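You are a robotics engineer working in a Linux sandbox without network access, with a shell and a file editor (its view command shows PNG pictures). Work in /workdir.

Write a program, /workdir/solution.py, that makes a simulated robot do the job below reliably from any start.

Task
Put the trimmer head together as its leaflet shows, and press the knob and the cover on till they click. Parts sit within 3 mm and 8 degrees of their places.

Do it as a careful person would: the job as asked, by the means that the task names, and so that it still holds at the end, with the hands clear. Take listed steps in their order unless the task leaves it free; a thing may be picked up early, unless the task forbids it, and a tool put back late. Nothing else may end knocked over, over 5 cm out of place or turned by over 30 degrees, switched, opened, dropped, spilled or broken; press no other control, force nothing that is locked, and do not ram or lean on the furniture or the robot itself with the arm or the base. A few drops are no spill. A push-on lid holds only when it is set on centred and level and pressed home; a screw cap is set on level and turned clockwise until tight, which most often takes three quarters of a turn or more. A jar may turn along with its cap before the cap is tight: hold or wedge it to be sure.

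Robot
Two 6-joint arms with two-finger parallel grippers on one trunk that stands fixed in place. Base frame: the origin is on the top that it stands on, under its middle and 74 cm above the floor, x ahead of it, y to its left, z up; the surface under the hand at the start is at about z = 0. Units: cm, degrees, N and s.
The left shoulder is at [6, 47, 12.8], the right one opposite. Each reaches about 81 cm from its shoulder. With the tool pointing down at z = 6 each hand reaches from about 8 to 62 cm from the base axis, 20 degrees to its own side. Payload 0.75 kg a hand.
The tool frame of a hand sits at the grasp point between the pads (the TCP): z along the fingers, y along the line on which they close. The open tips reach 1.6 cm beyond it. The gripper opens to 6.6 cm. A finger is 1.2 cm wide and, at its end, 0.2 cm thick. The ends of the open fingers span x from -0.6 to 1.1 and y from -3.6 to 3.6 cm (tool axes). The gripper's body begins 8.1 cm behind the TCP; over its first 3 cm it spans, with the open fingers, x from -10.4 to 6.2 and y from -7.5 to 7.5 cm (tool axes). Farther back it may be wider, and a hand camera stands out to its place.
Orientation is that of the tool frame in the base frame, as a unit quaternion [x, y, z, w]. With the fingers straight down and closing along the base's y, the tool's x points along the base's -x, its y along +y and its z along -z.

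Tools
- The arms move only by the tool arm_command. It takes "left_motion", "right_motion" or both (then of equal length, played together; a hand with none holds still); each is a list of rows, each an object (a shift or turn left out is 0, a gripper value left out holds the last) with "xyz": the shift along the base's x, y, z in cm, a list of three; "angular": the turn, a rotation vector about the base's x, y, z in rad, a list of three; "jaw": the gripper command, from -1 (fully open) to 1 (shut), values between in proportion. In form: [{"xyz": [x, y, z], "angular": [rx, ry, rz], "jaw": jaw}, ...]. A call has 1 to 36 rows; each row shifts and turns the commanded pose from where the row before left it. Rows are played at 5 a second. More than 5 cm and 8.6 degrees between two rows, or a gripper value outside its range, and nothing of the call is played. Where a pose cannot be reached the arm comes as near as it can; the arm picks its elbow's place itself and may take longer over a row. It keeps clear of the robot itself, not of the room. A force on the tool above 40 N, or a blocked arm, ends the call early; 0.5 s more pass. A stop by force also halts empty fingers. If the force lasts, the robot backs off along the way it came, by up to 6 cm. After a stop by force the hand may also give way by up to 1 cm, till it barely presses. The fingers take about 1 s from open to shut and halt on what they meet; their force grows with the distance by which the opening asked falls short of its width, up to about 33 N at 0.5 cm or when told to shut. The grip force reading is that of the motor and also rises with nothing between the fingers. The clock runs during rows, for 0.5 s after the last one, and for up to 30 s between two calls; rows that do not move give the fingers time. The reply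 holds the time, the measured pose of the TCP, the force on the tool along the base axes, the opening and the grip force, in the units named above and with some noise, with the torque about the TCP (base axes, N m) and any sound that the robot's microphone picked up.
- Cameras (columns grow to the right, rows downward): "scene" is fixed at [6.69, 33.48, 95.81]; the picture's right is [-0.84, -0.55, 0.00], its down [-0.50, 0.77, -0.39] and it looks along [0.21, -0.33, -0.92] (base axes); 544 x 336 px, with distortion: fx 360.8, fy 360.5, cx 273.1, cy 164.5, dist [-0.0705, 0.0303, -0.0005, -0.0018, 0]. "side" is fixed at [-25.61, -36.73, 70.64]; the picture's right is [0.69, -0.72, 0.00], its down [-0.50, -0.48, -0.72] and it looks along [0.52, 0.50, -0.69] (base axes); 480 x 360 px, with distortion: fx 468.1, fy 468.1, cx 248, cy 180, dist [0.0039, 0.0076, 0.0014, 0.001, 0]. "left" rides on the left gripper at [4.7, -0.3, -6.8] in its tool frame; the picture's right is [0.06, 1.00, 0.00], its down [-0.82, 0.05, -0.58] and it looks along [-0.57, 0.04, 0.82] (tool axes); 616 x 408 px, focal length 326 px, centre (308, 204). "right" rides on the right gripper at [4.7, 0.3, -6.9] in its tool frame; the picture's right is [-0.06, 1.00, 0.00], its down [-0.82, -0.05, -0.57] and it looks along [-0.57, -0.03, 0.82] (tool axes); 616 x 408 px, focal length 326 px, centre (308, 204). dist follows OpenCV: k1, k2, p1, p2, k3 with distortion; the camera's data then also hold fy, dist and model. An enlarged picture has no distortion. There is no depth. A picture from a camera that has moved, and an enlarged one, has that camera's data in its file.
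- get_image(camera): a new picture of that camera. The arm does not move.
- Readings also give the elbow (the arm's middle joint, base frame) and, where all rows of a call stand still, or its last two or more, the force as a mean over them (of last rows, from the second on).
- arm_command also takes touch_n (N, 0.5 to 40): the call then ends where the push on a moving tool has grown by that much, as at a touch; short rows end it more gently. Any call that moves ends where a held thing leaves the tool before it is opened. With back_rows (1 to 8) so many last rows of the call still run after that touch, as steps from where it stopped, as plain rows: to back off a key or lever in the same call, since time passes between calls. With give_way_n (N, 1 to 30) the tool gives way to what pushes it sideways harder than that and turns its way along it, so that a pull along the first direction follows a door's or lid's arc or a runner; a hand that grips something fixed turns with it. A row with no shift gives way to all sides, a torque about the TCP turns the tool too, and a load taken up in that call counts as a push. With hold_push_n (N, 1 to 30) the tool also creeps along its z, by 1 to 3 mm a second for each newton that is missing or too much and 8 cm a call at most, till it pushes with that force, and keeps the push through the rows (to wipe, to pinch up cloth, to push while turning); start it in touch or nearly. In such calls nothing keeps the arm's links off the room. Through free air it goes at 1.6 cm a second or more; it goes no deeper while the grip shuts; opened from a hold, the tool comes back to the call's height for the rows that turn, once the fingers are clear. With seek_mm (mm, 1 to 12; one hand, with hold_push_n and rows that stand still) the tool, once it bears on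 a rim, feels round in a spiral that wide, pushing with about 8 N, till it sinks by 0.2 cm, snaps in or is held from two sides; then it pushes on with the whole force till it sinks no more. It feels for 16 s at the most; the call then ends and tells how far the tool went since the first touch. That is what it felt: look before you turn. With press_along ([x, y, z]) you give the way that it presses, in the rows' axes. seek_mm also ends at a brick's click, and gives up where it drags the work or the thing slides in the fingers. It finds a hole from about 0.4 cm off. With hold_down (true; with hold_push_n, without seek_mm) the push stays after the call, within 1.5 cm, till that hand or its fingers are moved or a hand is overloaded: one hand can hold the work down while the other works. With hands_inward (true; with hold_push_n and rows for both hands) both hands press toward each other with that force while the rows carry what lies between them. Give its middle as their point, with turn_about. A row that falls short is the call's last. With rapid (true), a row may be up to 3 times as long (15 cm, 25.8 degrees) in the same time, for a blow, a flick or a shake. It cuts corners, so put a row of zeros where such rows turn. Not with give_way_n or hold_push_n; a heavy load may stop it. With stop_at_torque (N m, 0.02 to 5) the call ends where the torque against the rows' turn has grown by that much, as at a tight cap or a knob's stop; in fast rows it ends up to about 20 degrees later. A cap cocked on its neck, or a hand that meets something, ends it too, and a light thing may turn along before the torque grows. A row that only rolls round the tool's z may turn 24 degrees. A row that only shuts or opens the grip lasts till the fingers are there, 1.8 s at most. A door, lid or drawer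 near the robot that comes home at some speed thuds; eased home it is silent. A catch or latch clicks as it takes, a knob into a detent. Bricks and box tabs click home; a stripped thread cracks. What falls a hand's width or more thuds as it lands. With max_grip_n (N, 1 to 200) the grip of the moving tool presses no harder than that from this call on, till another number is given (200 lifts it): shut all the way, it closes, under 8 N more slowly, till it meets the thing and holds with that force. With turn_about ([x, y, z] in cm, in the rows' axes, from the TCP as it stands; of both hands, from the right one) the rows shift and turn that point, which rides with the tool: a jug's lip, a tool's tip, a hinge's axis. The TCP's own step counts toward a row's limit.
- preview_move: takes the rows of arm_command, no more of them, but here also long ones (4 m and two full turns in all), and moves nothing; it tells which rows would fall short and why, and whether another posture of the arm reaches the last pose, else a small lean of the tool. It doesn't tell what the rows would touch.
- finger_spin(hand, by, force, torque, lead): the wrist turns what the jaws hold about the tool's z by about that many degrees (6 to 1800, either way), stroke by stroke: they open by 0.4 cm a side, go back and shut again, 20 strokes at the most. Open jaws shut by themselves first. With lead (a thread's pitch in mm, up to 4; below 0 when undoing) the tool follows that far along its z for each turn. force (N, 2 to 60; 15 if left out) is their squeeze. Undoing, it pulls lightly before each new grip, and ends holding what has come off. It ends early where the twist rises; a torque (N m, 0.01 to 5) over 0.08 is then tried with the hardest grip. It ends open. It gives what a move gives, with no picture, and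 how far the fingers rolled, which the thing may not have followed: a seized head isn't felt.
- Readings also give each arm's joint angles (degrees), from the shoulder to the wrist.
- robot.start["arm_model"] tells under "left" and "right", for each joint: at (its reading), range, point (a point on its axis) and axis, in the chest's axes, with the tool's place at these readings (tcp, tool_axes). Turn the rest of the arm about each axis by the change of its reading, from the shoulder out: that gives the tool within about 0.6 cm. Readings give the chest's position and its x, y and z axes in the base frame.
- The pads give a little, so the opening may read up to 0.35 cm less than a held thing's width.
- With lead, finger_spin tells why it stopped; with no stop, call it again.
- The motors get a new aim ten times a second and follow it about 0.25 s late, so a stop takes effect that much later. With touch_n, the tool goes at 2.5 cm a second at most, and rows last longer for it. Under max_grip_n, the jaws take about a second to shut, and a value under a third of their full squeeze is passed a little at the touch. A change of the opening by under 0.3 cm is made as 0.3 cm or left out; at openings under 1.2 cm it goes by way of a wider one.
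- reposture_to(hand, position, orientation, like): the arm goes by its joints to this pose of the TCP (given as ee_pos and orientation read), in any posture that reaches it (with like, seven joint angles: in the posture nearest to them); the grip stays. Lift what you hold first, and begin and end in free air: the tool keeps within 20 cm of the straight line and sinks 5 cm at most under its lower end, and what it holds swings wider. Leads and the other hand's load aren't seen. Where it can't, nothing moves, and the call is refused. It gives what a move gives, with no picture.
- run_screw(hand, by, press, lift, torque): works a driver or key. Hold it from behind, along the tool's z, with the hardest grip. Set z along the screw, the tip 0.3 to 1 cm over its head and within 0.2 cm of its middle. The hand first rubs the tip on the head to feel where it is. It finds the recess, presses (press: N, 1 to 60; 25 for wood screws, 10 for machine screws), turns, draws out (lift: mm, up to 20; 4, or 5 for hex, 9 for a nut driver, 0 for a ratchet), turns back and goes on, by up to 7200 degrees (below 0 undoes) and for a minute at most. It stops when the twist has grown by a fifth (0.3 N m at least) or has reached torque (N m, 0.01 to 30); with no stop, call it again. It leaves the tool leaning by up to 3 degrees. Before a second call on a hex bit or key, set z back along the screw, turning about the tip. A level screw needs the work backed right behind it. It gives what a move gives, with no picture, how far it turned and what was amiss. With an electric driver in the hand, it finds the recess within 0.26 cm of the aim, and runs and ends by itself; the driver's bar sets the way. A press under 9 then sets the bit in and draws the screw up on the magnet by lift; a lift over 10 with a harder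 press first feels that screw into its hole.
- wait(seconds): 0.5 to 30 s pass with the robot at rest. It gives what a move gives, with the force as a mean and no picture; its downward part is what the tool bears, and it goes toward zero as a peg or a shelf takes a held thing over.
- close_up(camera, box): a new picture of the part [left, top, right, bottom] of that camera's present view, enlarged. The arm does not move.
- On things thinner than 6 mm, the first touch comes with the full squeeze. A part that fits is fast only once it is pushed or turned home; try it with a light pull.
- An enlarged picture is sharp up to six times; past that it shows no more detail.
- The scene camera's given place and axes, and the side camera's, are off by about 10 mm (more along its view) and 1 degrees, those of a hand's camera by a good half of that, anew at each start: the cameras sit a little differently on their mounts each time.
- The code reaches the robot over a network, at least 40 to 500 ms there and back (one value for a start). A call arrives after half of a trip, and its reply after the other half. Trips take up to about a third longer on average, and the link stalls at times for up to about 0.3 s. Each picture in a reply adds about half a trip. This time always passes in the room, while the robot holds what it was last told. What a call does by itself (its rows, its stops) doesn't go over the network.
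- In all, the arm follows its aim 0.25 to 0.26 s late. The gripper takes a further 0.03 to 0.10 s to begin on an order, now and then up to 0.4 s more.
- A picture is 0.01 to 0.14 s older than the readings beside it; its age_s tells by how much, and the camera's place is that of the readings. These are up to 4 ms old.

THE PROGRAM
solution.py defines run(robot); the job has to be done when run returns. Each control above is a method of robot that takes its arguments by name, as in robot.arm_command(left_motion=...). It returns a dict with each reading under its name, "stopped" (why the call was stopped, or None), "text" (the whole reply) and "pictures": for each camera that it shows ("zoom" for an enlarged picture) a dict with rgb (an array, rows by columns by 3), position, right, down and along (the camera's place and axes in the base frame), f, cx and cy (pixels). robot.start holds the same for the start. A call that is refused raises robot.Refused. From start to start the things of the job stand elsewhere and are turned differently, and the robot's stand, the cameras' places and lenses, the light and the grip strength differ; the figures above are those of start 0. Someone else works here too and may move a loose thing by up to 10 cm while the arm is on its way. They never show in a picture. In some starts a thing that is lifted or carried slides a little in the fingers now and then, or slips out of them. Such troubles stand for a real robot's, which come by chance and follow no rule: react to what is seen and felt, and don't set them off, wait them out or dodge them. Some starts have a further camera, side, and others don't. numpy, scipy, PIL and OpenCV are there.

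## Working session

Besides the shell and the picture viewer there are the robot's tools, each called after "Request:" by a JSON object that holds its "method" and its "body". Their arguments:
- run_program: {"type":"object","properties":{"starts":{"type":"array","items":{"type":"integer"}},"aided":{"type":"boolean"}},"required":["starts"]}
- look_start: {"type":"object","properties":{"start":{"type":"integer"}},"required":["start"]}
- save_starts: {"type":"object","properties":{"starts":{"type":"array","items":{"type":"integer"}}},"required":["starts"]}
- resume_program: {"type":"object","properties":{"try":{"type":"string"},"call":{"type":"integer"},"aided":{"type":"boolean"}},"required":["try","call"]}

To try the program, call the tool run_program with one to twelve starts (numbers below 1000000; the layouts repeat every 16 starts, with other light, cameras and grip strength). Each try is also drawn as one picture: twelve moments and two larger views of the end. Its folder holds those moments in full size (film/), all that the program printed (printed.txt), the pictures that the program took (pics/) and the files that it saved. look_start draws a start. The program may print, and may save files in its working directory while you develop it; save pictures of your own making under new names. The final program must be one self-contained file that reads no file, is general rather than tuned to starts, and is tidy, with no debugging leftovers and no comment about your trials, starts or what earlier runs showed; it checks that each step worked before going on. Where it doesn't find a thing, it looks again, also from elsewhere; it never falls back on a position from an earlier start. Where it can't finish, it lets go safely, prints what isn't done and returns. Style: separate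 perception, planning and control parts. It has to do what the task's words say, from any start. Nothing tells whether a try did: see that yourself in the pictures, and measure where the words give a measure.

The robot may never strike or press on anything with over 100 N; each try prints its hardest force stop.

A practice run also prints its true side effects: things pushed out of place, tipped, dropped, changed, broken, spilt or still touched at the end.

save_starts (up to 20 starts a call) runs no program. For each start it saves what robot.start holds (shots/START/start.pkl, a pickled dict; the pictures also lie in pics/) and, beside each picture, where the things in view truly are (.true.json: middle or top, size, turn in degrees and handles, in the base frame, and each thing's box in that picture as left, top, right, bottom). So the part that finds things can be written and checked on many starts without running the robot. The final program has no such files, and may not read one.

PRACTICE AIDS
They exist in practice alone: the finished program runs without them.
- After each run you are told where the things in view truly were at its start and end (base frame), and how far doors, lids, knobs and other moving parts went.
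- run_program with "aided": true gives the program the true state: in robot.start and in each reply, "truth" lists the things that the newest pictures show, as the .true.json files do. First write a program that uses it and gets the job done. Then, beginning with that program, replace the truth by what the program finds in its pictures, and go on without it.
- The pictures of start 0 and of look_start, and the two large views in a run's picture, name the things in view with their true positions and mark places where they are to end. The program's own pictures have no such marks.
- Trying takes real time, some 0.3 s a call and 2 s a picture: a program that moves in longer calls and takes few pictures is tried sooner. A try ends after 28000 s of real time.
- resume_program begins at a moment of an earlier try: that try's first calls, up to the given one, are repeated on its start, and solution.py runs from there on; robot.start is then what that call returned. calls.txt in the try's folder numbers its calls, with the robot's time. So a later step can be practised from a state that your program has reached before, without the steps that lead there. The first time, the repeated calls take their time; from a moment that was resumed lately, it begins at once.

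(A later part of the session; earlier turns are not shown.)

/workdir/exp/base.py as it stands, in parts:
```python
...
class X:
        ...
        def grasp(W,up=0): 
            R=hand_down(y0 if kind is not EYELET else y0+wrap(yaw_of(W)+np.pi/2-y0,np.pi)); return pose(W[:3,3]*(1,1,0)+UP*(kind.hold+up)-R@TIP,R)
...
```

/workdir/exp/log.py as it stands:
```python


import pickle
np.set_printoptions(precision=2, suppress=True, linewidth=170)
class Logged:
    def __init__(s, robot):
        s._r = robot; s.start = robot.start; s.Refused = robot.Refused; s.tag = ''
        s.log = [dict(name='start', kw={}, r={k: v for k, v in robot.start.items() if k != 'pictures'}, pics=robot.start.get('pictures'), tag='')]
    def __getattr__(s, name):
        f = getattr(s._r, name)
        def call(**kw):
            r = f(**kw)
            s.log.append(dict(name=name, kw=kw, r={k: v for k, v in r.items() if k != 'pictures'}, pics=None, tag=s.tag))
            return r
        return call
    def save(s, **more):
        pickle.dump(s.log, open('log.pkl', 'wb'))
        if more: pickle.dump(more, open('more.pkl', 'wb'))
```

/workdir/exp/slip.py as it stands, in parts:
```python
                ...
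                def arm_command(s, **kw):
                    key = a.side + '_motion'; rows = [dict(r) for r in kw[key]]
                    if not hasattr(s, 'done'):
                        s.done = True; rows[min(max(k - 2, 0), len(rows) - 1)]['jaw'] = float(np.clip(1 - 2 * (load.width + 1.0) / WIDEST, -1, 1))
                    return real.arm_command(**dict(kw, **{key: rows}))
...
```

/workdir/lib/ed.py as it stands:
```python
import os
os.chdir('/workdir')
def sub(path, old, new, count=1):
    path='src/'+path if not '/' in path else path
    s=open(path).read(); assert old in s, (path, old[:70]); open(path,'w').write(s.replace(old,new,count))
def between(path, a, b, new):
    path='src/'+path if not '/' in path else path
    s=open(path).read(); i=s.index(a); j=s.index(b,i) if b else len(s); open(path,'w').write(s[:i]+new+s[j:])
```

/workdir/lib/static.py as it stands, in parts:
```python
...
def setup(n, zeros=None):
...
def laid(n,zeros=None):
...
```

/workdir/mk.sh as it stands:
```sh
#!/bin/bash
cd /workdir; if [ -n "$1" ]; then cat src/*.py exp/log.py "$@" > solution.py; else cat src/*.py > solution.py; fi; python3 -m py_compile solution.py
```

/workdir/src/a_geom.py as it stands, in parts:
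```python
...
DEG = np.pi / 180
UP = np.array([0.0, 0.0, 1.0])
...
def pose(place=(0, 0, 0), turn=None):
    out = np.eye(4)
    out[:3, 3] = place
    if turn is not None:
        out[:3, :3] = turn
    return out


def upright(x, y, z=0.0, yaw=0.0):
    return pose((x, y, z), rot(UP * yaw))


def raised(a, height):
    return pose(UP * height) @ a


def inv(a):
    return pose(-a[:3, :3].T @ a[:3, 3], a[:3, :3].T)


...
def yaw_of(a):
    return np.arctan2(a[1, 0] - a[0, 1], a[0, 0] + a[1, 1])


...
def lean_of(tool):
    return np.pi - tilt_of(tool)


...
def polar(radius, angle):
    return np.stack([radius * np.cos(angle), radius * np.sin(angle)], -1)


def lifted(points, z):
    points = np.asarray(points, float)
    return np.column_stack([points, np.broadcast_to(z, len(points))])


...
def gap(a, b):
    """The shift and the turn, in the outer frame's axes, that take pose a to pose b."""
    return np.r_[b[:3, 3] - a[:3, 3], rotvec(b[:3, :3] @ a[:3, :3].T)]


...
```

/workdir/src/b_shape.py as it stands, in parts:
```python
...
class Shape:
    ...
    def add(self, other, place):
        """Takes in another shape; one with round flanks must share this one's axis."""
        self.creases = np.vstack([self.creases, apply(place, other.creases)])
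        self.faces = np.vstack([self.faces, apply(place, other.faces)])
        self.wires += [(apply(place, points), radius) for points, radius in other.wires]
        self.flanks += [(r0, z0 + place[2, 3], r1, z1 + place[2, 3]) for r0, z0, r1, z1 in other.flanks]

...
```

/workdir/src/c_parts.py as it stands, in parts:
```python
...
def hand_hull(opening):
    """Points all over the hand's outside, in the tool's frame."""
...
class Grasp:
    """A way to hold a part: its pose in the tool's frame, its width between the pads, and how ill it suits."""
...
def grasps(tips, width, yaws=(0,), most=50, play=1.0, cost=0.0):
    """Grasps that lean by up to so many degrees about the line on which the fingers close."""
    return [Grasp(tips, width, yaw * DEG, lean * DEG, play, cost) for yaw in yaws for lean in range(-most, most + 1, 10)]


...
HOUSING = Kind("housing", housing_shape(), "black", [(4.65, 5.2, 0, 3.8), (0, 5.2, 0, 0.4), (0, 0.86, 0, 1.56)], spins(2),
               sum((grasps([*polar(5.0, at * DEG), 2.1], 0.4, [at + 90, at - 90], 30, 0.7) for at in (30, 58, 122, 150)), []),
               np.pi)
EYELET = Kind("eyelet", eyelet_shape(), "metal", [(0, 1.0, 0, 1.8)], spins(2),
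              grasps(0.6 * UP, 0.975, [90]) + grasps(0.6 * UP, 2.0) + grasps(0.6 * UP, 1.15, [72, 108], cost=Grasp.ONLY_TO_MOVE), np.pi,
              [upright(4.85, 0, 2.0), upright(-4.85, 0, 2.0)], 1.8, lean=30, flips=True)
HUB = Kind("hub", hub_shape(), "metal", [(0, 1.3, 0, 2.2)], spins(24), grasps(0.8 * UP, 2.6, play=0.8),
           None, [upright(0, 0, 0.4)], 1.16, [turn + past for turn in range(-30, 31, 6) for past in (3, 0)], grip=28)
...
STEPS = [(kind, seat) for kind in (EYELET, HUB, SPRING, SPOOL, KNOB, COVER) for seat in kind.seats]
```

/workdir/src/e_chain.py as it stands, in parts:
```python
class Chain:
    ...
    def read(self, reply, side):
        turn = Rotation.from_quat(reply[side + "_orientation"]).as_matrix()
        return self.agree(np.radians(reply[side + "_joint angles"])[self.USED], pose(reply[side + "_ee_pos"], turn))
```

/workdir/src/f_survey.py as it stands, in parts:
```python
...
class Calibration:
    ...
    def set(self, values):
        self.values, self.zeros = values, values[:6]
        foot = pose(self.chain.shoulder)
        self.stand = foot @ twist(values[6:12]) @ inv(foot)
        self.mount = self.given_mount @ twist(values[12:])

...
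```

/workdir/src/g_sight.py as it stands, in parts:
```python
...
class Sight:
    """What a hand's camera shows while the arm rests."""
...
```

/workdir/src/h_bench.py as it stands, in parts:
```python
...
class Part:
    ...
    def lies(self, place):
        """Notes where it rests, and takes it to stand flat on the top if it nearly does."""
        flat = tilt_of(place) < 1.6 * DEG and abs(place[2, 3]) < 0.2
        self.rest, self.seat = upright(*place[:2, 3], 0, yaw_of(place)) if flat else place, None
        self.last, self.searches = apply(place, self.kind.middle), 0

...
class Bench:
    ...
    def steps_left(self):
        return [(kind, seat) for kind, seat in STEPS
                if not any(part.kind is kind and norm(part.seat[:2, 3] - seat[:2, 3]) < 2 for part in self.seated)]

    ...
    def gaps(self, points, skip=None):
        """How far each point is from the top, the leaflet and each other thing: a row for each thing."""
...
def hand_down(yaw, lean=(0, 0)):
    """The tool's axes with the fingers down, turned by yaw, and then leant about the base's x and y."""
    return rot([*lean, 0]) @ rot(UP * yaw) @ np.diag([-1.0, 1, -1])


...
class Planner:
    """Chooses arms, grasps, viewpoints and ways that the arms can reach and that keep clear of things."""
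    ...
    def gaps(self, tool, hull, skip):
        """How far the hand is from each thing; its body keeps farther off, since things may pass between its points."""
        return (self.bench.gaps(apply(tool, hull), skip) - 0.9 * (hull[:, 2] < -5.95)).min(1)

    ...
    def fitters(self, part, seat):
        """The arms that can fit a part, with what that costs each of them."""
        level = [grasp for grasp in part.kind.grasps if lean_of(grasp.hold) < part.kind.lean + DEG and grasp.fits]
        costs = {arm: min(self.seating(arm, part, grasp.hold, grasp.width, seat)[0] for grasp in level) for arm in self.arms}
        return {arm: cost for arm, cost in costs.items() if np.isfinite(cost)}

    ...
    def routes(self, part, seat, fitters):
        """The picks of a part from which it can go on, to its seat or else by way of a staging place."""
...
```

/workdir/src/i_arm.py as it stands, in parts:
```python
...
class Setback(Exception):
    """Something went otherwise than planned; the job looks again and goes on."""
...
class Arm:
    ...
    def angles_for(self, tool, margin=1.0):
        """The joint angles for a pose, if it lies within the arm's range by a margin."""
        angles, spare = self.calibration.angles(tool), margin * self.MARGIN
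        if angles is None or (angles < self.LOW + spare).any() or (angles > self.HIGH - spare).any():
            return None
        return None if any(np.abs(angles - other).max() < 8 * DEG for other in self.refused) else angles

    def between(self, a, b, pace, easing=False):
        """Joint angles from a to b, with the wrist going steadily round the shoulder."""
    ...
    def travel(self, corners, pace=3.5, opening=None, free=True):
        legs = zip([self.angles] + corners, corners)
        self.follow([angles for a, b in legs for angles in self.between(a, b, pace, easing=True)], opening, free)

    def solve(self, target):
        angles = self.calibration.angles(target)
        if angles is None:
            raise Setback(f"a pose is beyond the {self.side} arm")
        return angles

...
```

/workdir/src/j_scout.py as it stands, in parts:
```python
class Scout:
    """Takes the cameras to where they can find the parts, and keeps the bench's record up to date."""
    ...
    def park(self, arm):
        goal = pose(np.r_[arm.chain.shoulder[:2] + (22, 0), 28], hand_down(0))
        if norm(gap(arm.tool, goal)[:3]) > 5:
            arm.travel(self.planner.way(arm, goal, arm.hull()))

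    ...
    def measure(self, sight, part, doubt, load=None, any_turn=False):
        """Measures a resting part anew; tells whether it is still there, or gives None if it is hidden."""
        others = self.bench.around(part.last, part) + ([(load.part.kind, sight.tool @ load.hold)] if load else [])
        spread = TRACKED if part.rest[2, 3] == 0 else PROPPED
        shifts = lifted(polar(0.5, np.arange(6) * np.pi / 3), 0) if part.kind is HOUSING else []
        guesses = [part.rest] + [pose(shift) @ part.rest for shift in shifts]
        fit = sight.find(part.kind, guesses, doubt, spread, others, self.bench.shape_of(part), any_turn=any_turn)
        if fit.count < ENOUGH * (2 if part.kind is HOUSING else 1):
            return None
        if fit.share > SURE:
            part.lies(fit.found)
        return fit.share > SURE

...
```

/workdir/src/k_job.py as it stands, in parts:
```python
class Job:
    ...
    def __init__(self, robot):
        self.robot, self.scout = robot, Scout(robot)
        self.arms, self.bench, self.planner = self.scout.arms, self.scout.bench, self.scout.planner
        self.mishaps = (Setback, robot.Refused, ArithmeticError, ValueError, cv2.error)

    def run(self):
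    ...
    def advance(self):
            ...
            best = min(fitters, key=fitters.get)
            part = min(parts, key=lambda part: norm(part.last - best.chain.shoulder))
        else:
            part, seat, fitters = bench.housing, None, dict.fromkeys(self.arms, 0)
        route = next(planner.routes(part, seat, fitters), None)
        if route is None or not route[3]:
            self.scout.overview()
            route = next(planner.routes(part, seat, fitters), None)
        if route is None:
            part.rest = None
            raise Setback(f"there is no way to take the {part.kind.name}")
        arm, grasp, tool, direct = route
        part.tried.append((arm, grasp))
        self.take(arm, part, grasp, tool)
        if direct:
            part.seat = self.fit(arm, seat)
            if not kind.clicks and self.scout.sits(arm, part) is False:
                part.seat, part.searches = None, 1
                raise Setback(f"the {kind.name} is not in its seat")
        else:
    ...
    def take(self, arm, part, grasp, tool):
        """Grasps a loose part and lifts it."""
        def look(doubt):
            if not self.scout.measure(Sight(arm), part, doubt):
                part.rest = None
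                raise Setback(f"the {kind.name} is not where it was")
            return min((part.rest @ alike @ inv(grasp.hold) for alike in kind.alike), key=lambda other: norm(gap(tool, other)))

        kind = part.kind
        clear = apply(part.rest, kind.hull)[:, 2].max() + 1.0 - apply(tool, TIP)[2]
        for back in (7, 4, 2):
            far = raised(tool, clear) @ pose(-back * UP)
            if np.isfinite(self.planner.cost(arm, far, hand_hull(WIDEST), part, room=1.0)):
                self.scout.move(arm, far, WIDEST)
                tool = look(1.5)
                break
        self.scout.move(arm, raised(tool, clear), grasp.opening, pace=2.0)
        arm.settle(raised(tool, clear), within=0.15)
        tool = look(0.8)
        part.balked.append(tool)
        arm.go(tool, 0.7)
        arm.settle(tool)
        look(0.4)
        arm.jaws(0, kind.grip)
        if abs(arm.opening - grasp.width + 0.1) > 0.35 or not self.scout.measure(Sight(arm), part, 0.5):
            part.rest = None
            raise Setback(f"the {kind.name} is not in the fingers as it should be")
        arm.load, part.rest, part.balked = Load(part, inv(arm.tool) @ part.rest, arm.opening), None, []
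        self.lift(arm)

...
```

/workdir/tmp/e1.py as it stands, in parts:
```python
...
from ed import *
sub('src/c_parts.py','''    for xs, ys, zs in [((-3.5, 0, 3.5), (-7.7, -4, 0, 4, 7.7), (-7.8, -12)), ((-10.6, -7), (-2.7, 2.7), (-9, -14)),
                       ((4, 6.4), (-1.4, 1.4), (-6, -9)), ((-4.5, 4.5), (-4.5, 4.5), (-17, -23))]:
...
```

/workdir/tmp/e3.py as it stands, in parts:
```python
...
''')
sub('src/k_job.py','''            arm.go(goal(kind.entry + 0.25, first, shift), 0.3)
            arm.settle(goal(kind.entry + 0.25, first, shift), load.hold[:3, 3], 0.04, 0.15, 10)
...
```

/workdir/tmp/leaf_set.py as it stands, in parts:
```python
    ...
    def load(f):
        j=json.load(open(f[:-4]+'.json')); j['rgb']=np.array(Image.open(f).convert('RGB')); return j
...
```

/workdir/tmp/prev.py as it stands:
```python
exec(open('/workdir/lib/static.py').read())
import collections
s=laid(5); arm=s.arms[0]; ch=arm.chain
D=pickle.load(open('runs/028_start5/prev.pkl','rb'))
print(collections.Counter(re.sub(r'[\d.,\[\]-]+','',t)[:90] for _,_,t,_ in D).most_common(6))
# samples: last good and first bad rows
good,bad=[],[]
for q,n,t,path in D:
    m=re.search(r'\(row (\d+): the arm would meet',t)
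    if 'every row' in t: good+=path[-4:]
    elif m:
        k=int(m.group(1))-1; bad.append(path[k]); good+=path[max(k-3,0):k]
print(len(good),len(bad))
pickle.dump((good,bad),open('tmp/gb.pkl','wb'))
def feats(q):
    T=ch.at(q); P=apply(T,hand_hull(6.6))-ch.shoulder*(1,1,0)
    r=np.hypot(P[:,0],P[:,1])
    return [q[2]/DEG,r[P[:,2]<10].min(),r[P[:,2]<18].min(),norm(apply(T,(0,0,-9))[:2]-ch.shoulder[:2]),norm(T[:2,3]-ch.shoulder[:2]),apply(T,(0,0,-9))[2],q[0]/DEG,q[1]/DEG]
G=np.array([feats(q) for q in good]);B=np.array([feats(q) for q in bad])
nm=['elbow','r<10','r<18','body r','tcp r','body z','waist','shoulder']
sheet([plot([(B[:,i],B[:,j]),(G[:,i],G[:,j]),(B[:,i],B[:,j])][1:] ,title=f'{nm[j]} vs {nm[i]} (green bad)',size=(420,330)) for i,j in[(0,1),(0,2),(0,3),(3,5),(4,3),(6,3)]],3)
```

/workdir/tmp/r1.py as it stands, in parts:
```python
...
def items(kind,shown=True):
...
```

```bash
cd /workdir && awk '/TAKE/{f=1} f' runs/040_start213/notes.txt | head -60 | cut -c1-170; python3 - <<'EOF'
import pickle
s=pickle.load(open('/workdir/shots/5/start.pkl','rb'))
for j in s['arm_model']['left']['joints'] if isinstance(s['arm_model']['left'],dict) and 'joints' in s['arm_model']['left'] else [s['arm_model']['left']]: print(j)
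print({k:v for k,v in s['arm_model']['left'].items() if k!='joints'})
EOF
cat src/e_chain.py
```

```text
[132] TAKE left eyelet   cpu 83
[133]     l 15r tip [ 9.71 30.81  8.82] w6.59 [0.9, -2.6, 2.3]  
[135]   find#146 l eyelet TRAC 0.75 n196 at [ 7.72 33.83 -0.02] yaw 18.2 d [ 0.06  0.03 -0.02] [ 0.  -0.1  0.3]
[136]     l 7r tip [ 7.77 33.81  2.76] w3.08 [0.7, -0.8, 0.7]  
[138]   find#147 l eyelet TRAC 0.79 n177 at [ 7.7  33.83 -0.04] yaw 17.8 d [-0.02 -0.   -0.04] [ 0.  -0.  -0.4]
[139]     l 6r tip [ 7.68 33.78  0.73] w3.08 [0.5, -0.8, 0.7]  
[141]   find#148 l eyelet TRAC 0.77 n220 at [ 7.71 33.84 -0.04] yaw 17.9 d [ 0.01  0.01 -0.04] [-0.  -0.1  0.1]
[142]     l 6r tip [ 7.66 33.82  0.71] w0.86 [1.6, -1.2, 1.3]  
[144]   find#149 l eyelet TRAC 0.25 n184 at [ 7.57 33.95  0.  ] yaw 19.4 d [-0.14  0.12  0.  ] [-0.  -0.   1.5]
[144] SETBACK the eyelet is not in the fingers as it should be
[144] RECOVER cpu 84
[145]     l 6r tip [ 7.63 33.82  0.71] w2.26 [-0.2, 0.4, 1.7]  
[146]     l 7r tip [ 7.61 33.74  3.77] w2.26 [0.5, -0.5, -4.2]  
[147]     r 6r tip [ 27.44 -47.15  26.33] w6.59 [0.3, 0.1, -0.2]  
[148]     l 28r tip [11.7  32.47 22.99] w6.59 [-0.3, 0.0, -4.7]  
[149] SCAN left cpu 85
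[150]   find#150 l eyelet REST 0.79 n169 at [ 7.53 33.91 -0.02] yaw 36.4 d [ 0.03 -0.09 -0.02] [ 0.   0.  36.4]
[150]   find#151 l hub REST 0.22 n366 at [ 8.05 34.2  -0.  ] yaw -0.0 d [ 0.55  0.2  -0.  ] [ 0. -0. -0.]
[150]   find#152 l spring REST 0.26 n464 at [ 7.61 33.98  0.01] yaw -132.2 d [ 0.11 -0.02  0.01] [   0.    -0.  -132.2]
[150] TAKE left eyelet   cpu 86
[151]     l 28r tip [ 9.64 31.04  8.94] w6.59 [-2.6, 3.8, -1.8]  
[153]   find#153 l eyelet TRAC 0.83 n158 at [ 7.58 33.98 -0.04] yaw 36.2 d [ 0.05  0.07 -0.04] [ 0.   0.  -0.2]
[154]     l 7r tip [ 7.67 33.72  2.92] w3.0 [1.0, -0.6, 2.1]  
[155]     l 3r tip [ 7.62 33.84  2.9 ] w3.0 [2.1, -6.1, -2.3]  
[157]   find#154 l eyelet TRAC 0.06 n231 at [ 8.39 33.94 -0.  ] yaw 37.8 d [ 0.81 -0.03 -0.  ] [ 0.  -0.   1.6]
[157] SETBACK the eyelet is not where it was
[157] RECOVER cpu 87
[158]     l 6r tip [ 7.61 33.86  2.9 ] w4.41 [1.1, -1.9, -1.4]  
[159]     l 7r tip [ 7.6  33.9   5.87] w4.41 [0.1, -0.3, -1.8]  
[160]     r 6r tip [ 27.43 -47.13  26.35] w6.59 [0.3, -0.3, -0.2]  
[161]     l 28r tip [11.41 32.6  22.88] w6.59 [-1.4, 1.0, -4.8]  
[162] SCAN left cpu 87
[163]   find#155 l eyelet REST 0.81 n182 at [-1.65 30.96 -0.02] yaw 26.2 d [ 0.1  -0.04 -0.02] [-0.   0.  26.2]
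[163]   find#156 l hub REST 0.24 n350 at [-0.94 31.01 -0.03] yaw 0.0 d [ 0.81  0.01 -0.03] [-0. -0.  0.]
[163]   find#157 l spring REST 0.30 n511 at [-1.21 31.08 -0.02] yaw -171.0 d [ 0.54  0.08 -0.02] [   0.    0. -171.]
[163] OVERVIEW cpu 89
[165]     l 26r tip [27.53 47.09 26.28] w6.59 [-3.0, -2.0, -3.3]  
[167] SETBACK there is no way to take the eyelet
[167] RECOVER cpu 89
[168]     l 6r tip [27.55 47.09 26.31] w6.59 [-3.1, -1.0, -2.3]  
[169]     r 6r tip [ 27.43 -47.12  26.35] w6.59 [0.7, 0.0, 0.2]  
[169] OVERVIEW cpu 90
[172]     l 5r tip [32.65 51.08 23.18] w6.59 [-5.5, -1.7, -4.1]  
[173] SCAN left cpu 90
[174]   find#158 l eyelet REST 0.32 n147 at [64.63 54.63  0.01] yaw 1.9 d [-0.62  1.38  0.01] [0.  0.  1.9]
[174]   find#159 l hub REST 0.18 n245 at [62.81 54.31 -0.  ] yaw 0.0 d [-2.44  1.06 -0.  ] [0. 0. 0.]
[174]   find#160 l spring REST 0.19 n393 at [64.35 54.33 -0.  ] yaw -154.4 d [-0.9   1.08 -0.  ] [  -0.     0.  -154.4]
[175]     l 17r tip [19.42 13.28 23.25] w6.59 [-2.2, 5.8, -5.2]  
[176] SCAN left cpu 93
[177]   find#161 l eyelet REST 0.35 n161 at [ 20.36 -13.16   0.  ] yaw 90.0 d [ 1.11 -0.66  0.  ] [-0. -0. 90.]
[177]   find#162 l hub REST 0.20 n269 at [ 20.14 -13.4    0.  ] yaw 0.0 d [ 0.89 -0.9   0.  ] [0. 0. 0.]
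[177]   find#163 l spring REST 0.24 n433 at [ 20.43 -13.03  -0.  ] yaw 142.5 d [ 1.18 -0.53 -0.  ] [ -0.    0.  142.5]
[178]   find#164 l eyelet REST 0.26 n76 at [ 8.67 -0.39 -0.  ] yaw 125.9 d [ 1.17 -1.14 -0.  ] [ -0.    0.  125.9]
[178]   find#165 l hub REST 0.18 n191 at [ 7.07 -0.65  0.  ] yaw 0.0 d [-0.43 -1.4   0.  ] [0. 0. 0.]
[178]   find#166 l spring REST 0.15 n471 at [ 6.96 -0.1   0.01] yaw -150.0 d [-0.54 -0.85  0.01] [   0.    0. -150.]
[179]     l 22r tip [56.91 52.77 21.93] w6.59 [-11.9, -1.3, -4.9]  
[180] SCAN left cpu 96
[181]   find#167 l eyelet REST 0.29 n170 at [66.61 32.03 -0.  ] yaw -0.5 d [ 0.36 -1.47 -0.  ] [ 0.  -0.  -0.5]
[181]   find#168 l hub REST 0.19 n288 at [66.39 32.11  0.  ] yaw 0.0 d [ 0.14 -1.39  0.  ] [-0. -0.  0.]
[181]   find#169 l spring REST 0.21 n452 at [66.47 32.52 -0.  ] yaw -161.6 d [ 0.22 -0.98 -0.  ] [   0.    -0.  -161.6]
{'at': [37.71, -4.53, 0.0, 89.96, -0.01, 95.71, 37.56], 'range': [[-175.0, 175.0], [-104.0, 70.0], [0.0, 0.0], [2.0, 178.0], [-175.0, 175.0], [-105.0, 126.0], [-175.0, 175.0]], 'point': [[6.0, 47.0, -4.8], [6.0, 47.0, 0.0], [6.0, 47.0, 0.0], [8.82, 44.82, 30.38], [24.6, 32.62, 31.97], [32.48, 26.53, 32.77], [32.32, 26.66, 22.3]], 'axis': [[0.0, 0.0, -1.0], [0.6116, 0.7912, 0.0], [0.0, 0.0, 0.0], [0.6116, 0.7912, 0.0], [-0.7887, 0.6097, -0.0796], [0.6116, 0.7912, 0.0002], [0.0156, -0.0124, 0.9998]], 'slides': [False, False, False, False, False, False, False], 'tcp': [32.18, 26.77, 12.8], 'tool_axes': [[-0.9999, 0.0016, 0.0149], [0.0018, 0.9999, 0.0124], [-0.0148, 0.0124, -0.9998]]}
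{'at': [37.71, -4.53, 0.0, 89.96, -0.01, 95.71, 37.56], 'range': [[-175.0, 175.0], [-104.0, 70.0], [0.0, 0.0], [2.0, 178.0], [-175.0, 175.0], [-105.0, 126.0], [-175.0, 175.0]], 'point': [[6.0, 47.0, -4.8], [6.0, 47.0, 0.0], [6.0, 47.0, 0.0], [8.82, 44.82, 30.38], [24.6, 32.62, 31.97], [32.48, 26.53, 32.77], [32.32, 26.66, 22.3]], 'axis': [[0.0, 0.0, -1.0], [0.6116, 0.7912, 0.0], [0.0, 0.0, 0.0], [0.6116, 0.7912, 0.0], [-0.7887, 0.6097, -0.0796], [0.6116, 0.7912, 0.0002], [0.0156, -0.0124, 0.9998]], 'slides': [False, False, False, False, False, False, False], 'tcp': [32.18, 26.77, 12.8], 'tool_axes': [[-0.9999, 0.0016, 0.0149], [0.0018, 0.9999, 0.0124], [-0.0148, 0.0124, -0.9998]]}


class Chain:
    """One arm's six joints, as the robot describes them."""

    USED = [0, 1, 3, 4, 5, 6]

    def __init__(self, start, side):
        model = start["arm_model"][side]
        chest = pose(start["chest position"], np.transpose(start["chest axes"]))
        self.points = apply(chest, np.array(model["point"])[self.USED])
        self.axes = unit(np.array(model["axis"])[self.USED] @ chest[:3, :3].T)
        self.tool = chest @ pose(model["tcp"], squared_up(np.transpose(model["tool_axes"])))
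        self.limits = np.radians(model["range"])[self.USED]
        self.tool, self.points, self.axes = self.forward(-np.radians(model["at"])[self.USED])
        self.shoulder, self.wrist = self.points[1], apply(inv(self.tool), self.points[4])

    def forward(self, angles):
        """The tool's pose, and a point and the direction of each joint's axis."""
        link, points, axes = np.eye(4), np.zeros((6, 3)), np.zeros((6, 3))
        for k, (point, axis) in enumerate(zip(self.points, self.axes)):
            points[k], axes[k] = apply(link, point), link[:3, :3] @ axis
            turn = rot(axis * angles[k])
            link = link @ pose(point - turn @ point, turn)
        return link @ self.tool, points, axes

    def at(self, angles):
        return self.forward(angles)[0]

    def jacobian(self, angles, point=(0, 0, 0)):
        """Shift of a point of the tool, and the tool's turn, for each joint."""
        tool, points, axes = self.forward(angles)
        return np.vstack([np.cross(axes, apply(tool, point) - points).T, axes.T])

    def solve(self, target):
        """The joint angles for a pose, with the elbow up, or None beyond the arm's length."""
        def turn_between(a, b, axis):
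            return np.arctan2(np.cross(a, b) @ axis, a @ b - (a @ axis) * (b @ axis))

        goal = apply(target, self.wrist) - self.shoulder
        upper, lower = self.points[2] - self.shoulder, self.points[4] - self.points[2]
        bend = (goal @ goal - upper @ upper - lower @ lower) / (2 * norm(upper) * norm(lower))
        if abs(bend) >= 1:
            return None
        waist = turn_between(np.cross(self.axes[1], UP), goal, self.axes[0])
        elbow = np.arccos(bend) - turn_between(upper, lower, self.axes[2])
        link = rot(self.axes[0] * waist)
        stretch = upper + rot(self.axes[2] * elbow) @ lower
        shoulder = turn_between(stretch, goal @ link, self.axes[1])
        link = link @ rot(self.axes[1] * (shoulder + elbow))
        rest = link.T @ target[:3, :3] @ self.tool[:3, :3].T
        roll, across, spin = self.axes[3:]
        pitch = np.arccos(np.clip(spin @ rest @ spin, -1, 1))
        forearm = turn_between(rot(across * pitch) @ spin, rest @ spin, roll)
        rest = (rot(roll * forearm) @ rot(across * pitch)).T @ rest
        angles = np.array([waist, shoulder, elbow, forearm, pitch, turn_between(across, rest @ across, spin)])
        return angles + np.linalg.lstsq(self.jacobian(angles), gap(self.at(angles), target), rcond=1e-3)[0]

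    def agree(self, angles, tool):
        """The joint angles that agree best with rounded angles and a rounded pose of the tool."""
        weights = 1 / np.r_[[0.012] * 3, [0.06 * DEG] * 3, [0.05 * DEG] * 6]
        system = np.vstack([self.jacobian(angles), np.eye(6)]) * weights[:, None]
        miss = np.r_[gap(self.at(angles), tool), np.zeros(6)] * weights
        return angles + np.linalg.lstsq(system, miss, rcond=None)[0]

    def read(self, reply, side):
        turn = Rotation.from_quat(reply[side + "_orientation"]).as_matrix()
        return self.agree(np.radians(reply[side + "_joint angles"])[self.USED], pose(reply[side + "_ee_pos"], turn))
```

View /workdir/runs/040_start213/film.png

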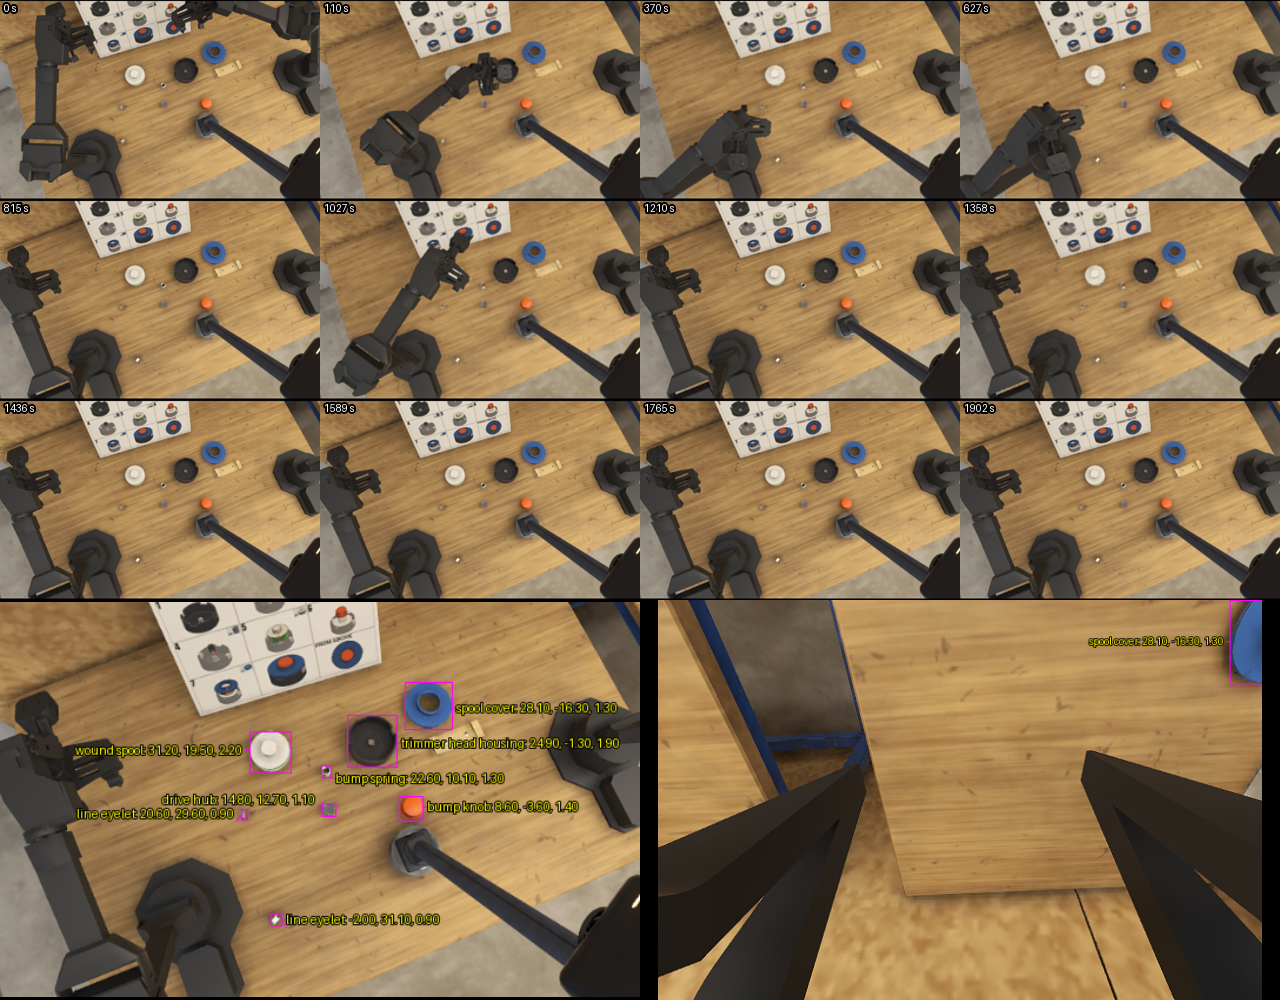

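```bash
cd /workdir && ls -lt exp | head -50; ls; grep -ln "preview_move\|reposture_to" exp/*.py; ls runs | cut -c1-3 | uniq | tr '\n' ' '
```

```text
total 56
-rw-r--r-- 1 agent agent 2502 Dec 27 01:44 onboard.py
-rw-r--r-- 1 agent agent 3432 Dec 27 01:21 dbg.py
-rw-r--r-- 1 agent agent 2763 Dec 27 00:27 shuffle.py
-rw-r--r-- 1 agent agent 1650 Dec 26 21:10 slip.py
-rw-r--r-- 1 agent agent  758 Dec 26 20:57 log.py
-rw-r--r-- 1 agent agent 1227 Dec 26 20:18 prev.py
-rw-r--r-- 1 agent agent 2367 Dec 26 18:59 tiny.py
-rw-r--r-- 1 agent agent 3829 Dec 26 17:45 base.py
-rw-r--r-- 1 agent agent 5672 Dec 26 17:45 ins.py
-rw-r--r-- 1 agent agent 1004 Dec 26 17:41 scan.py
-rw-r--r-- 1 agent agent 1284 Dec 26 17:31 show.py
-rw-r--r-- 1 agent agent  981 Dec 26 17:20 settle.py
-rw-r--r-- 1 agent agent 1017 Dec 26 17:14 pulse.py
__pycache__
exp
lib
mk.sh
pics
runs
shots
show.py
solution.py
src
start0
tmp
exp/prev.py
exp/scan.py
030 031 032 033 034 035 036 037 038 039 040 
```

```bash
cd /workdir && cat exp/prev.py; echo ------; cat exp/scan.py; echo -----; grep -h -o "out of reach[^\"]*" -r runs/*/printed.txt | sort | uniq -c | head; python3 - <<'EOF'
import pickle,glob,numpy as np
lo=np.full(7,999.);hi=-lo
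for d in glob.glob('/workdir/runs/0[34]*_start*/log.pkl'):
    for e in pickle.load(open(d,'rb')):
        for s in('left','right'):
            a=e['r'].get(s+'_joint angles')
            if a is not None: lo=np.minimum(lo,a);hi=np.maximum(hi,a)
print(lo,hi)
EOF
```

```text
def run(robot):
    scout = Scout(robot); arm = scout.arms[0]; rng = np.random.default_rng(0); out = []
    scout.park(scout.arms[1])
    sh = arm.chain.shoulder
    arm.travel([arm.solve(pose(np.r_[sh[:2] + polar(27, -45 * DEG), 12], hand_down(-45 * DEG)))])
    print(robot.start['arm_model']['left']['range'])
    while len(out) < 500:
        bearing, radius = rng.uniform(-105, -20) * DEG, rng.uniform(11, 21)
        lean = polar(rng.uniform(0, 50) * DEG, rng.uniform(0, 2 * np.pi))
        tool = pose(np.r_[sh[:2] + polar(radius, bearing), 2.3], hand_down(rng.uniform(-np.pi, np.pi), lean))
        q = arm.angles_for(tool, 0)
        if q is None: continue
        rows, at = [], arm.aim
        for a in arm.between(arm.aim, q, 3.0):
            s = gap(arm.chain.at(at), arm.chain.at(a)); at = a
            rows.append({"xyz": s[:3].tolist(), "angular": s[3:].tolist()})
        if len(rows) > 36: continue
        try: text = robot.preview_move(left_motion=rows)['text']
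        except robot.Refused as e: text = 'REFUSED ' + str(e)
        out.append((q, len(rows), text, arm.between(arm.aim, q, 3.0)))
        if len(out) < 8: print((q / DEG).round(), text[-400:])
    pickle.dump(out, open('prev.pkl', 'wb'))
------
def run(robot):
    x=X(robot); L,R=x.arms['left'],x.arms['right']
    print(robot.start['arm_model']['left']['range'], L.chain.wrist)
    def pv(a,T):
        q=a.chain.solve(T)
        if q is None: return None
        rows=[]; cur=a.aim
        for s in np.linspace(0,1,7)[1:]:
            n=a.aim+s*(q-a.aim); st=gap(a.chain.at(cur),a.chain.at(n)); cur=n
            rows.append({'xyz':st[:3].tolist(),'angular':st[3:].tolist()})
        return robot.preview_move(**{a.side+'_motion':rows})['text']
    for a,sg in((L,1),(R,-1)):
      for z in (3,15):
        print(a.side,z)
        for r in(12,16,20,25,35,45,55):
            out=''
            for w in(-100,-80,-60,60,70,74,76,78,82,90,100,120):
                p=a.chain.shoulder[:2]+polar(r,-sg*w*DEG); t=pv(a,pose((*p,z),hand_down(-sg*w*DEG)))
                out+='  -  ' if t is None else '  X  ' if 'fall short' in t else '  .  '
                if a is L and z==3 and r==35 and w in(78,90): print(t)
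            print(r,out)
    x.save()
-----
      4 out of reach
      1 out of reach'}
[ -63.9  -39.7    0.    12.2  -80.7   19.2 -175.1] [ 76.6  62.9   0.  155.   83.9 124.  175.3]
```

```bash
cd /workdir && cat > exp/reach.py <<'EOF'


def run(robot):
    scout = Scout(robot); arm = scout.arms[0]
    scout.park(scout.arms[1])
    sh = arm.chain.shoulder
    arm.travel([arm.solve(pose(np.r_[sh[:2] + polar(25, -65 * DEG), 14], hand_down(-65 * DEG)))])
    def pv(q):
        rows, at = [], arm.aim
        for a in arm.between(arm.aim, q, 4.0):
            s = gap(arm.chain.at(at), arm.chain.at(a)); at = a
            rows.append({"xyz": s[:3].tolist(), "angular": s[3:].tolist()})
        return robot.preview_move(left_motion=rows)['text']
    for r, w in ((25, 80), (25, 90), (18, 116), (30, 105)):
        T = pose(np.r_[sh[:2] + polar(r, -w * DEG), 12], hand_down(-w * DEG)); q = arm.chain.solve(T)
        print(r, w, (q / DEG).round(), pv(q)[-600:], '\n')
    for r, w in ((25, 90), (18, 116)):
        T = pose(np.r_[sh[:2] + polar(r, -w * DEG), 14], hand_down(-w * DEG)); q = arm.chain.solve(T)
        try:
            rep = robot.reposture_to(hand='left', position=T[:3, 3].tolist(), orientation=Rotation.from_matrix(T[:3, :3]).as_quat().tolist(), like=np.insert(q / DEG, 2, 0).tolist())
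            print(rep['text'][:700], '\n')
            print(robot.arm_command(left_motion=[{'xyz': [0, 0, -1]}] * 3)['text'][:700], '\n')
        except robot.Refused as e: print('REFUSED', e)
EOF
./mk.sh exp/reach.py
```

```text
(no output)
```

Request:
{"method": "run_program", "body": {"starts": [5], "aided": true}}

```text
start 5: the program ran to its end; ended at 12 s after 8 calls; force stops 0; side effects: none; picture: runs/041_start5/film.png
truly, at the start (base frame, cm): trimmer head housing middle [24.9, -1.3, 1.9], turned -89.0 degrees; line eyelet middle [7.3, 33.9, 0.9], turned -162.0 degrees; line eyelet middle [20.6, 29.6, 0.9], turned 68.0 degrees; drive hub middle [14.8, 12.7, 1.1], turned -58.0 degrees; bump spring middle [22.6, 10.1, 1.3], turned -134.0 degrees; wound spool middle [31.2, 19.5, 2.2], turned -58.0 degrees; bump knob middle [8.6, -3.6, 1.4], turned -91.0 degrees; spool cover middle [28.1, -16.3, 1.3], turned 67.0 degrees; trimmer head leaflet middle [52.6, 9.1, 13.3], turned -95.0 degrees
truly, at the end (base frame, cm): trimmer head housing middle [24.9, -1.3, 1.9], turned -89.0 degrees; line eyelet middle [7.3, 33.9, 0.9], turned -162.0 degrees; line eyelet middle [20.6, 29.6, 0.9], turned 68.0 degrees; drive hub middle [14.8, 12.7, 1.1], turned -58.0 degrees; bump spring middle [22.6, 10.1, 1.3], turned -134.0 degrees; wound spool middle [31.2, 19.5, 2.2], turned -58.0 degrees; bump knob middle [8.6, -3.6, 1.4], turned -91.0 degrees; spool cover middle [28.1, -16.3, 1.3], turned 67.0 degrees; trimmer head leaflet middle [52.6, 9.1, 13.3], turned -95.0 degrees
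25 80 [ 80. -16. 129.   0.  68.  -0.] left hand would fall short: row 2 (row 2: the arm would meet the robot's body; short by 1.6 cm and 3.0 degrees; no clear posture reaches the last pose from here; it does with the tool turned by [-3.0, 15.0, 0.0] degrees about the base axes) 

25 90 [ 90. -16. 129.   0.  68.  -0.] left hand would fall short: row 2, 3, 4 (row 2: the arm would meet the robot's body; short by 0.5 cm and 1.0 degrees; no clear posture reaches the last pose from here; it does with the tool turned by [0.0, 30.0, 0.0] degrees about the base axes) 

18 116 [116. -31. 140.   0.  71.  -0.] left hand would fall short: row 2, 3, 4, 5, 6, 7 (row 2: the arm would meet the robot's body; short by 1.3 cm and 3.0 degrees; no clear posture reaches the last pose from here) 

30 105 [105.  -7. 119.   0.  68.  -0.] left hand would fall short: row 2, 3, 4, 5, 6 (row 2: the arm would meet the robot's body; short by 0.9 cm and 2.0 degrees; no clear posture reaches the last pose from here) 

REFUSED it found no way there; nothing moved
REFUSED it found no way there; nothing moved
```

```bash
cd /workdir && cat > tmp/reachmap.py <<'EOF'
exec(open('/workdir/lib/static.py').read())
sc,_=setup(5); arm=sc.arms[0]; P=sc.planner
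hull=hand_hull(3.0)
def need(x,y):
    """least lean with a level closing line, and the number of closing directions that work"""
    best=None; yaws=set()
    for lean in (0,10,20,30,40,50,60,70):
        for sgn in(1,-1):
            g=Grasp(0.6*UP,1.0,0,sgn*lean*DEG,1.0,0)
            for yaw in range(0,360,10):
                t=upright(x,y,0,yaw*DEG)@inv(g.hold)
                q=arm.angles_for(t,0.5)
                if q is None or arm.angles_for(raised(t,2.5),0.5) is None: continue
                if P.gaps(t,hull,None).min()<0.05: continue
                best=lean if best is None else best; yaws.add(yaw%180)
    return best,len(yaws)
print('    ',*[f'{x:6d}' for x in range(-10,11,2)])
for y in range(38,9,-3):
    print(f'{y:4d}',*['     .' if b is None else f'{b:3d}/{n:<2d}' for b,n in (need(x,y) for x in range(-10,11,2))])
EOF
time python3 tmp/reachmap.py
```

```text
        -10     -8     -6     -4     -2      0      2      4      6      8     10
  38      .      .      .      .      .      .      .      .      .      .      .
  35      .      .      .      .      .      .      .      .      .  30/2   30/6 
  32      .      .      .      .      .  50/1   40/2   30/3   20/4   10/6   10/8 
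  29      .      .      .      .  50/1   40/2   30/3   20/4   20/6   10/9   10/11
  26      .      .      .  50/1   40/2   40/4   30/5   20/6   20/8   10/11  10/16
  23      .      .      .  50/2   50/4   40/7   30/7   30/10  20/11  20/13  10/15
  20      .      .      .      .  50/3   40/6   40/9   30/9   20/11  20/13  10/13
  17      .      .      .      .  50/2   40/5   40/7   30/9   30/10  20/12  20/13
  14      .      .      .      .      .  50/4   40/6   30/8   30/9   20/11  20/13
  11      .      .      .      .      .  50/3   40/4   40/6   30/8   30/11  20/13
real	0m57.317s
user	0m57.369s
sys	0m0.100s
```

```bash
cd /workdir && python3 - <<'EOF'
import sys; sys.path.insert(0,'lib')
from ed import *
sub('src/c_parts.py','''              grasps(0.6 * UP, 0.975, [90]) + grasps(0.6 * UP, 2.0) + grasps(0.6 * UP, 1.15, [72, 108], cost=Grasp.ONLY_TO_MOVE), np.pi,
              [upright''','''              grasps(0.6 * UP, 0.975, [90]) + grasps(0.6 * UP, 2.0) + grasps(0.6 * UP, 1.15, [72, 108], cost=Grasp.ONLY_TO_MOVE)
              + grasps(0.6 * UP, 2.2, [18, 36, 54, 126, 144, 162], play=0.5, cost=Grasp.ONLY_TO_MOVE + 12), np.pi,
              [upright''')
sub('src/j_scout.py','''        shifts = lifted(polar(0.5, np.arange(6) * np.pi / 3), 0) if part.kind is HOUSING else []
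        guesses = [part.rest] + [pose(shift) @ part.rest for shift in shifts]
''','''        shifts = lifted(polar(0.5, np.arange(6) * np.pi / 3), 0) if part.kind is HOUSING else []
        turns = np.arange(-60, 61, 6) * DEG if any_turn and part.kind is EYELET else []
        guesses = [part.rest] + [pose(shift) @ part.rest for shift in shifts] + [part.rest @ upright(0, 0, 0, turn) for turn in turns]
''')
sub('src/k_job.py','''        if abs(arm.opening - grasp.width + 0.1) > 0.35 or not self.scout.measure(Sight(arm), part, 0.5):
''','''        gripped = abs(arm.opening - grasp.width + 0.1) < 0.35 if grasp.fits else arm.opening > 0.6
        if not gripped or not self.scout.measure(Sight(arm), part, 0.5, any_turn=not grasp.fits):
''')
sub('src/k_job.py','''        if route is None:
            part.rest = None
            raise Setback(f"there is no way to take the {part.kind.name}")
''','''        if route is None:
            part.rest, self.dead_ends = None, self.dead_ends + 1
            raise (Stuck if self.dead_ends > 3 else Setback)(f"there is no way to take the {part.kind.name}")
''')
sub('src/k_job.py','''        self.mishaps = (Setback, robot.Refused, ArithmeticError, ValueError, cv2.error)
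''','''        self.mishaps, self.dead_ends = (Setback, robot.Refused, ArithmeticError, ValueError, cv2.error), 0
''')
EOF
cat > tmp/edge.py <<'EOF'
exec(open('/workdir/lib/static.py').read())
import time
sc=laid(5); b=sc.bench; P=sc.planner; rng=np.random.default_rng(0)
part=b.parts[1]; seat=b.steps_left()[0][1]; fit=P.fitters(part,seat)
t=time.time(); r=next(P.routes(part,seat,fit),None); print(time.time()-t)
print('    ',*[f'{x:4d}' for x in range(-4,11,2)])
for y in range(35,16,-3):
    row=[]
    for x in range(-4,11,2):
        ok=0
        for yaw in (5,50,95,140):
            part.lies(upright(x,y,0,yaw*DEG)); ok+=next(P.routes(part,seat,fit),None) is not None
        row.append(f'{ok:4d}')
    print(f'{y:4d}',*row)
EOF
time python3 tmp/edge.py
```

```text
1.4837474822998047
       -4   -2    0    2    4    6    8   10
  35    0    0    0    0    0    0    4    4
  32    0    0    0    2    4    4    4    4
  29    0    2    4    4    4    4    4    4
  26    2    4    4    4    4    4    4    4
  23    0    4    4    4    4    4    4    4
  20    0    4    4    4    4    4    4    4
  17    0    2    4    4    4    4    4    4
real	3m4.347s
user	3m4.354s
sys	0m0.113s
```

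```bash
cd /workdir && cat > exp/slant.py <<'EOF'


_picks = Planner.picks
def _slant_picks(P, part):
    opts = _picks(P, part)
    if part.kind is EYELET and len(part.tried) < 2:
        rng = np.random.default_rng(int(abs(part.last.sum()) * 1000))
        some = [o for o in opts if o[2].cost > 20 and lean_of(o[3]) > 25 * DEG and o[0] < 50]
        if some:
            o = some[rng.integers(len(some))]
            print('slant', round(yaw_of(inv(o[2].hold)) / DEG), 'lean', round(lean_of(o[3]) / DEG), end='; ')
            return [o] + [(c + 100, *r) for c, *r in opts]
    return opts
Planner.picks = _slant_picks
STEPS[2:] = []
EOF
./mk.sh exp/dbg.py exp/slant.py
```

```text
(no output)
```

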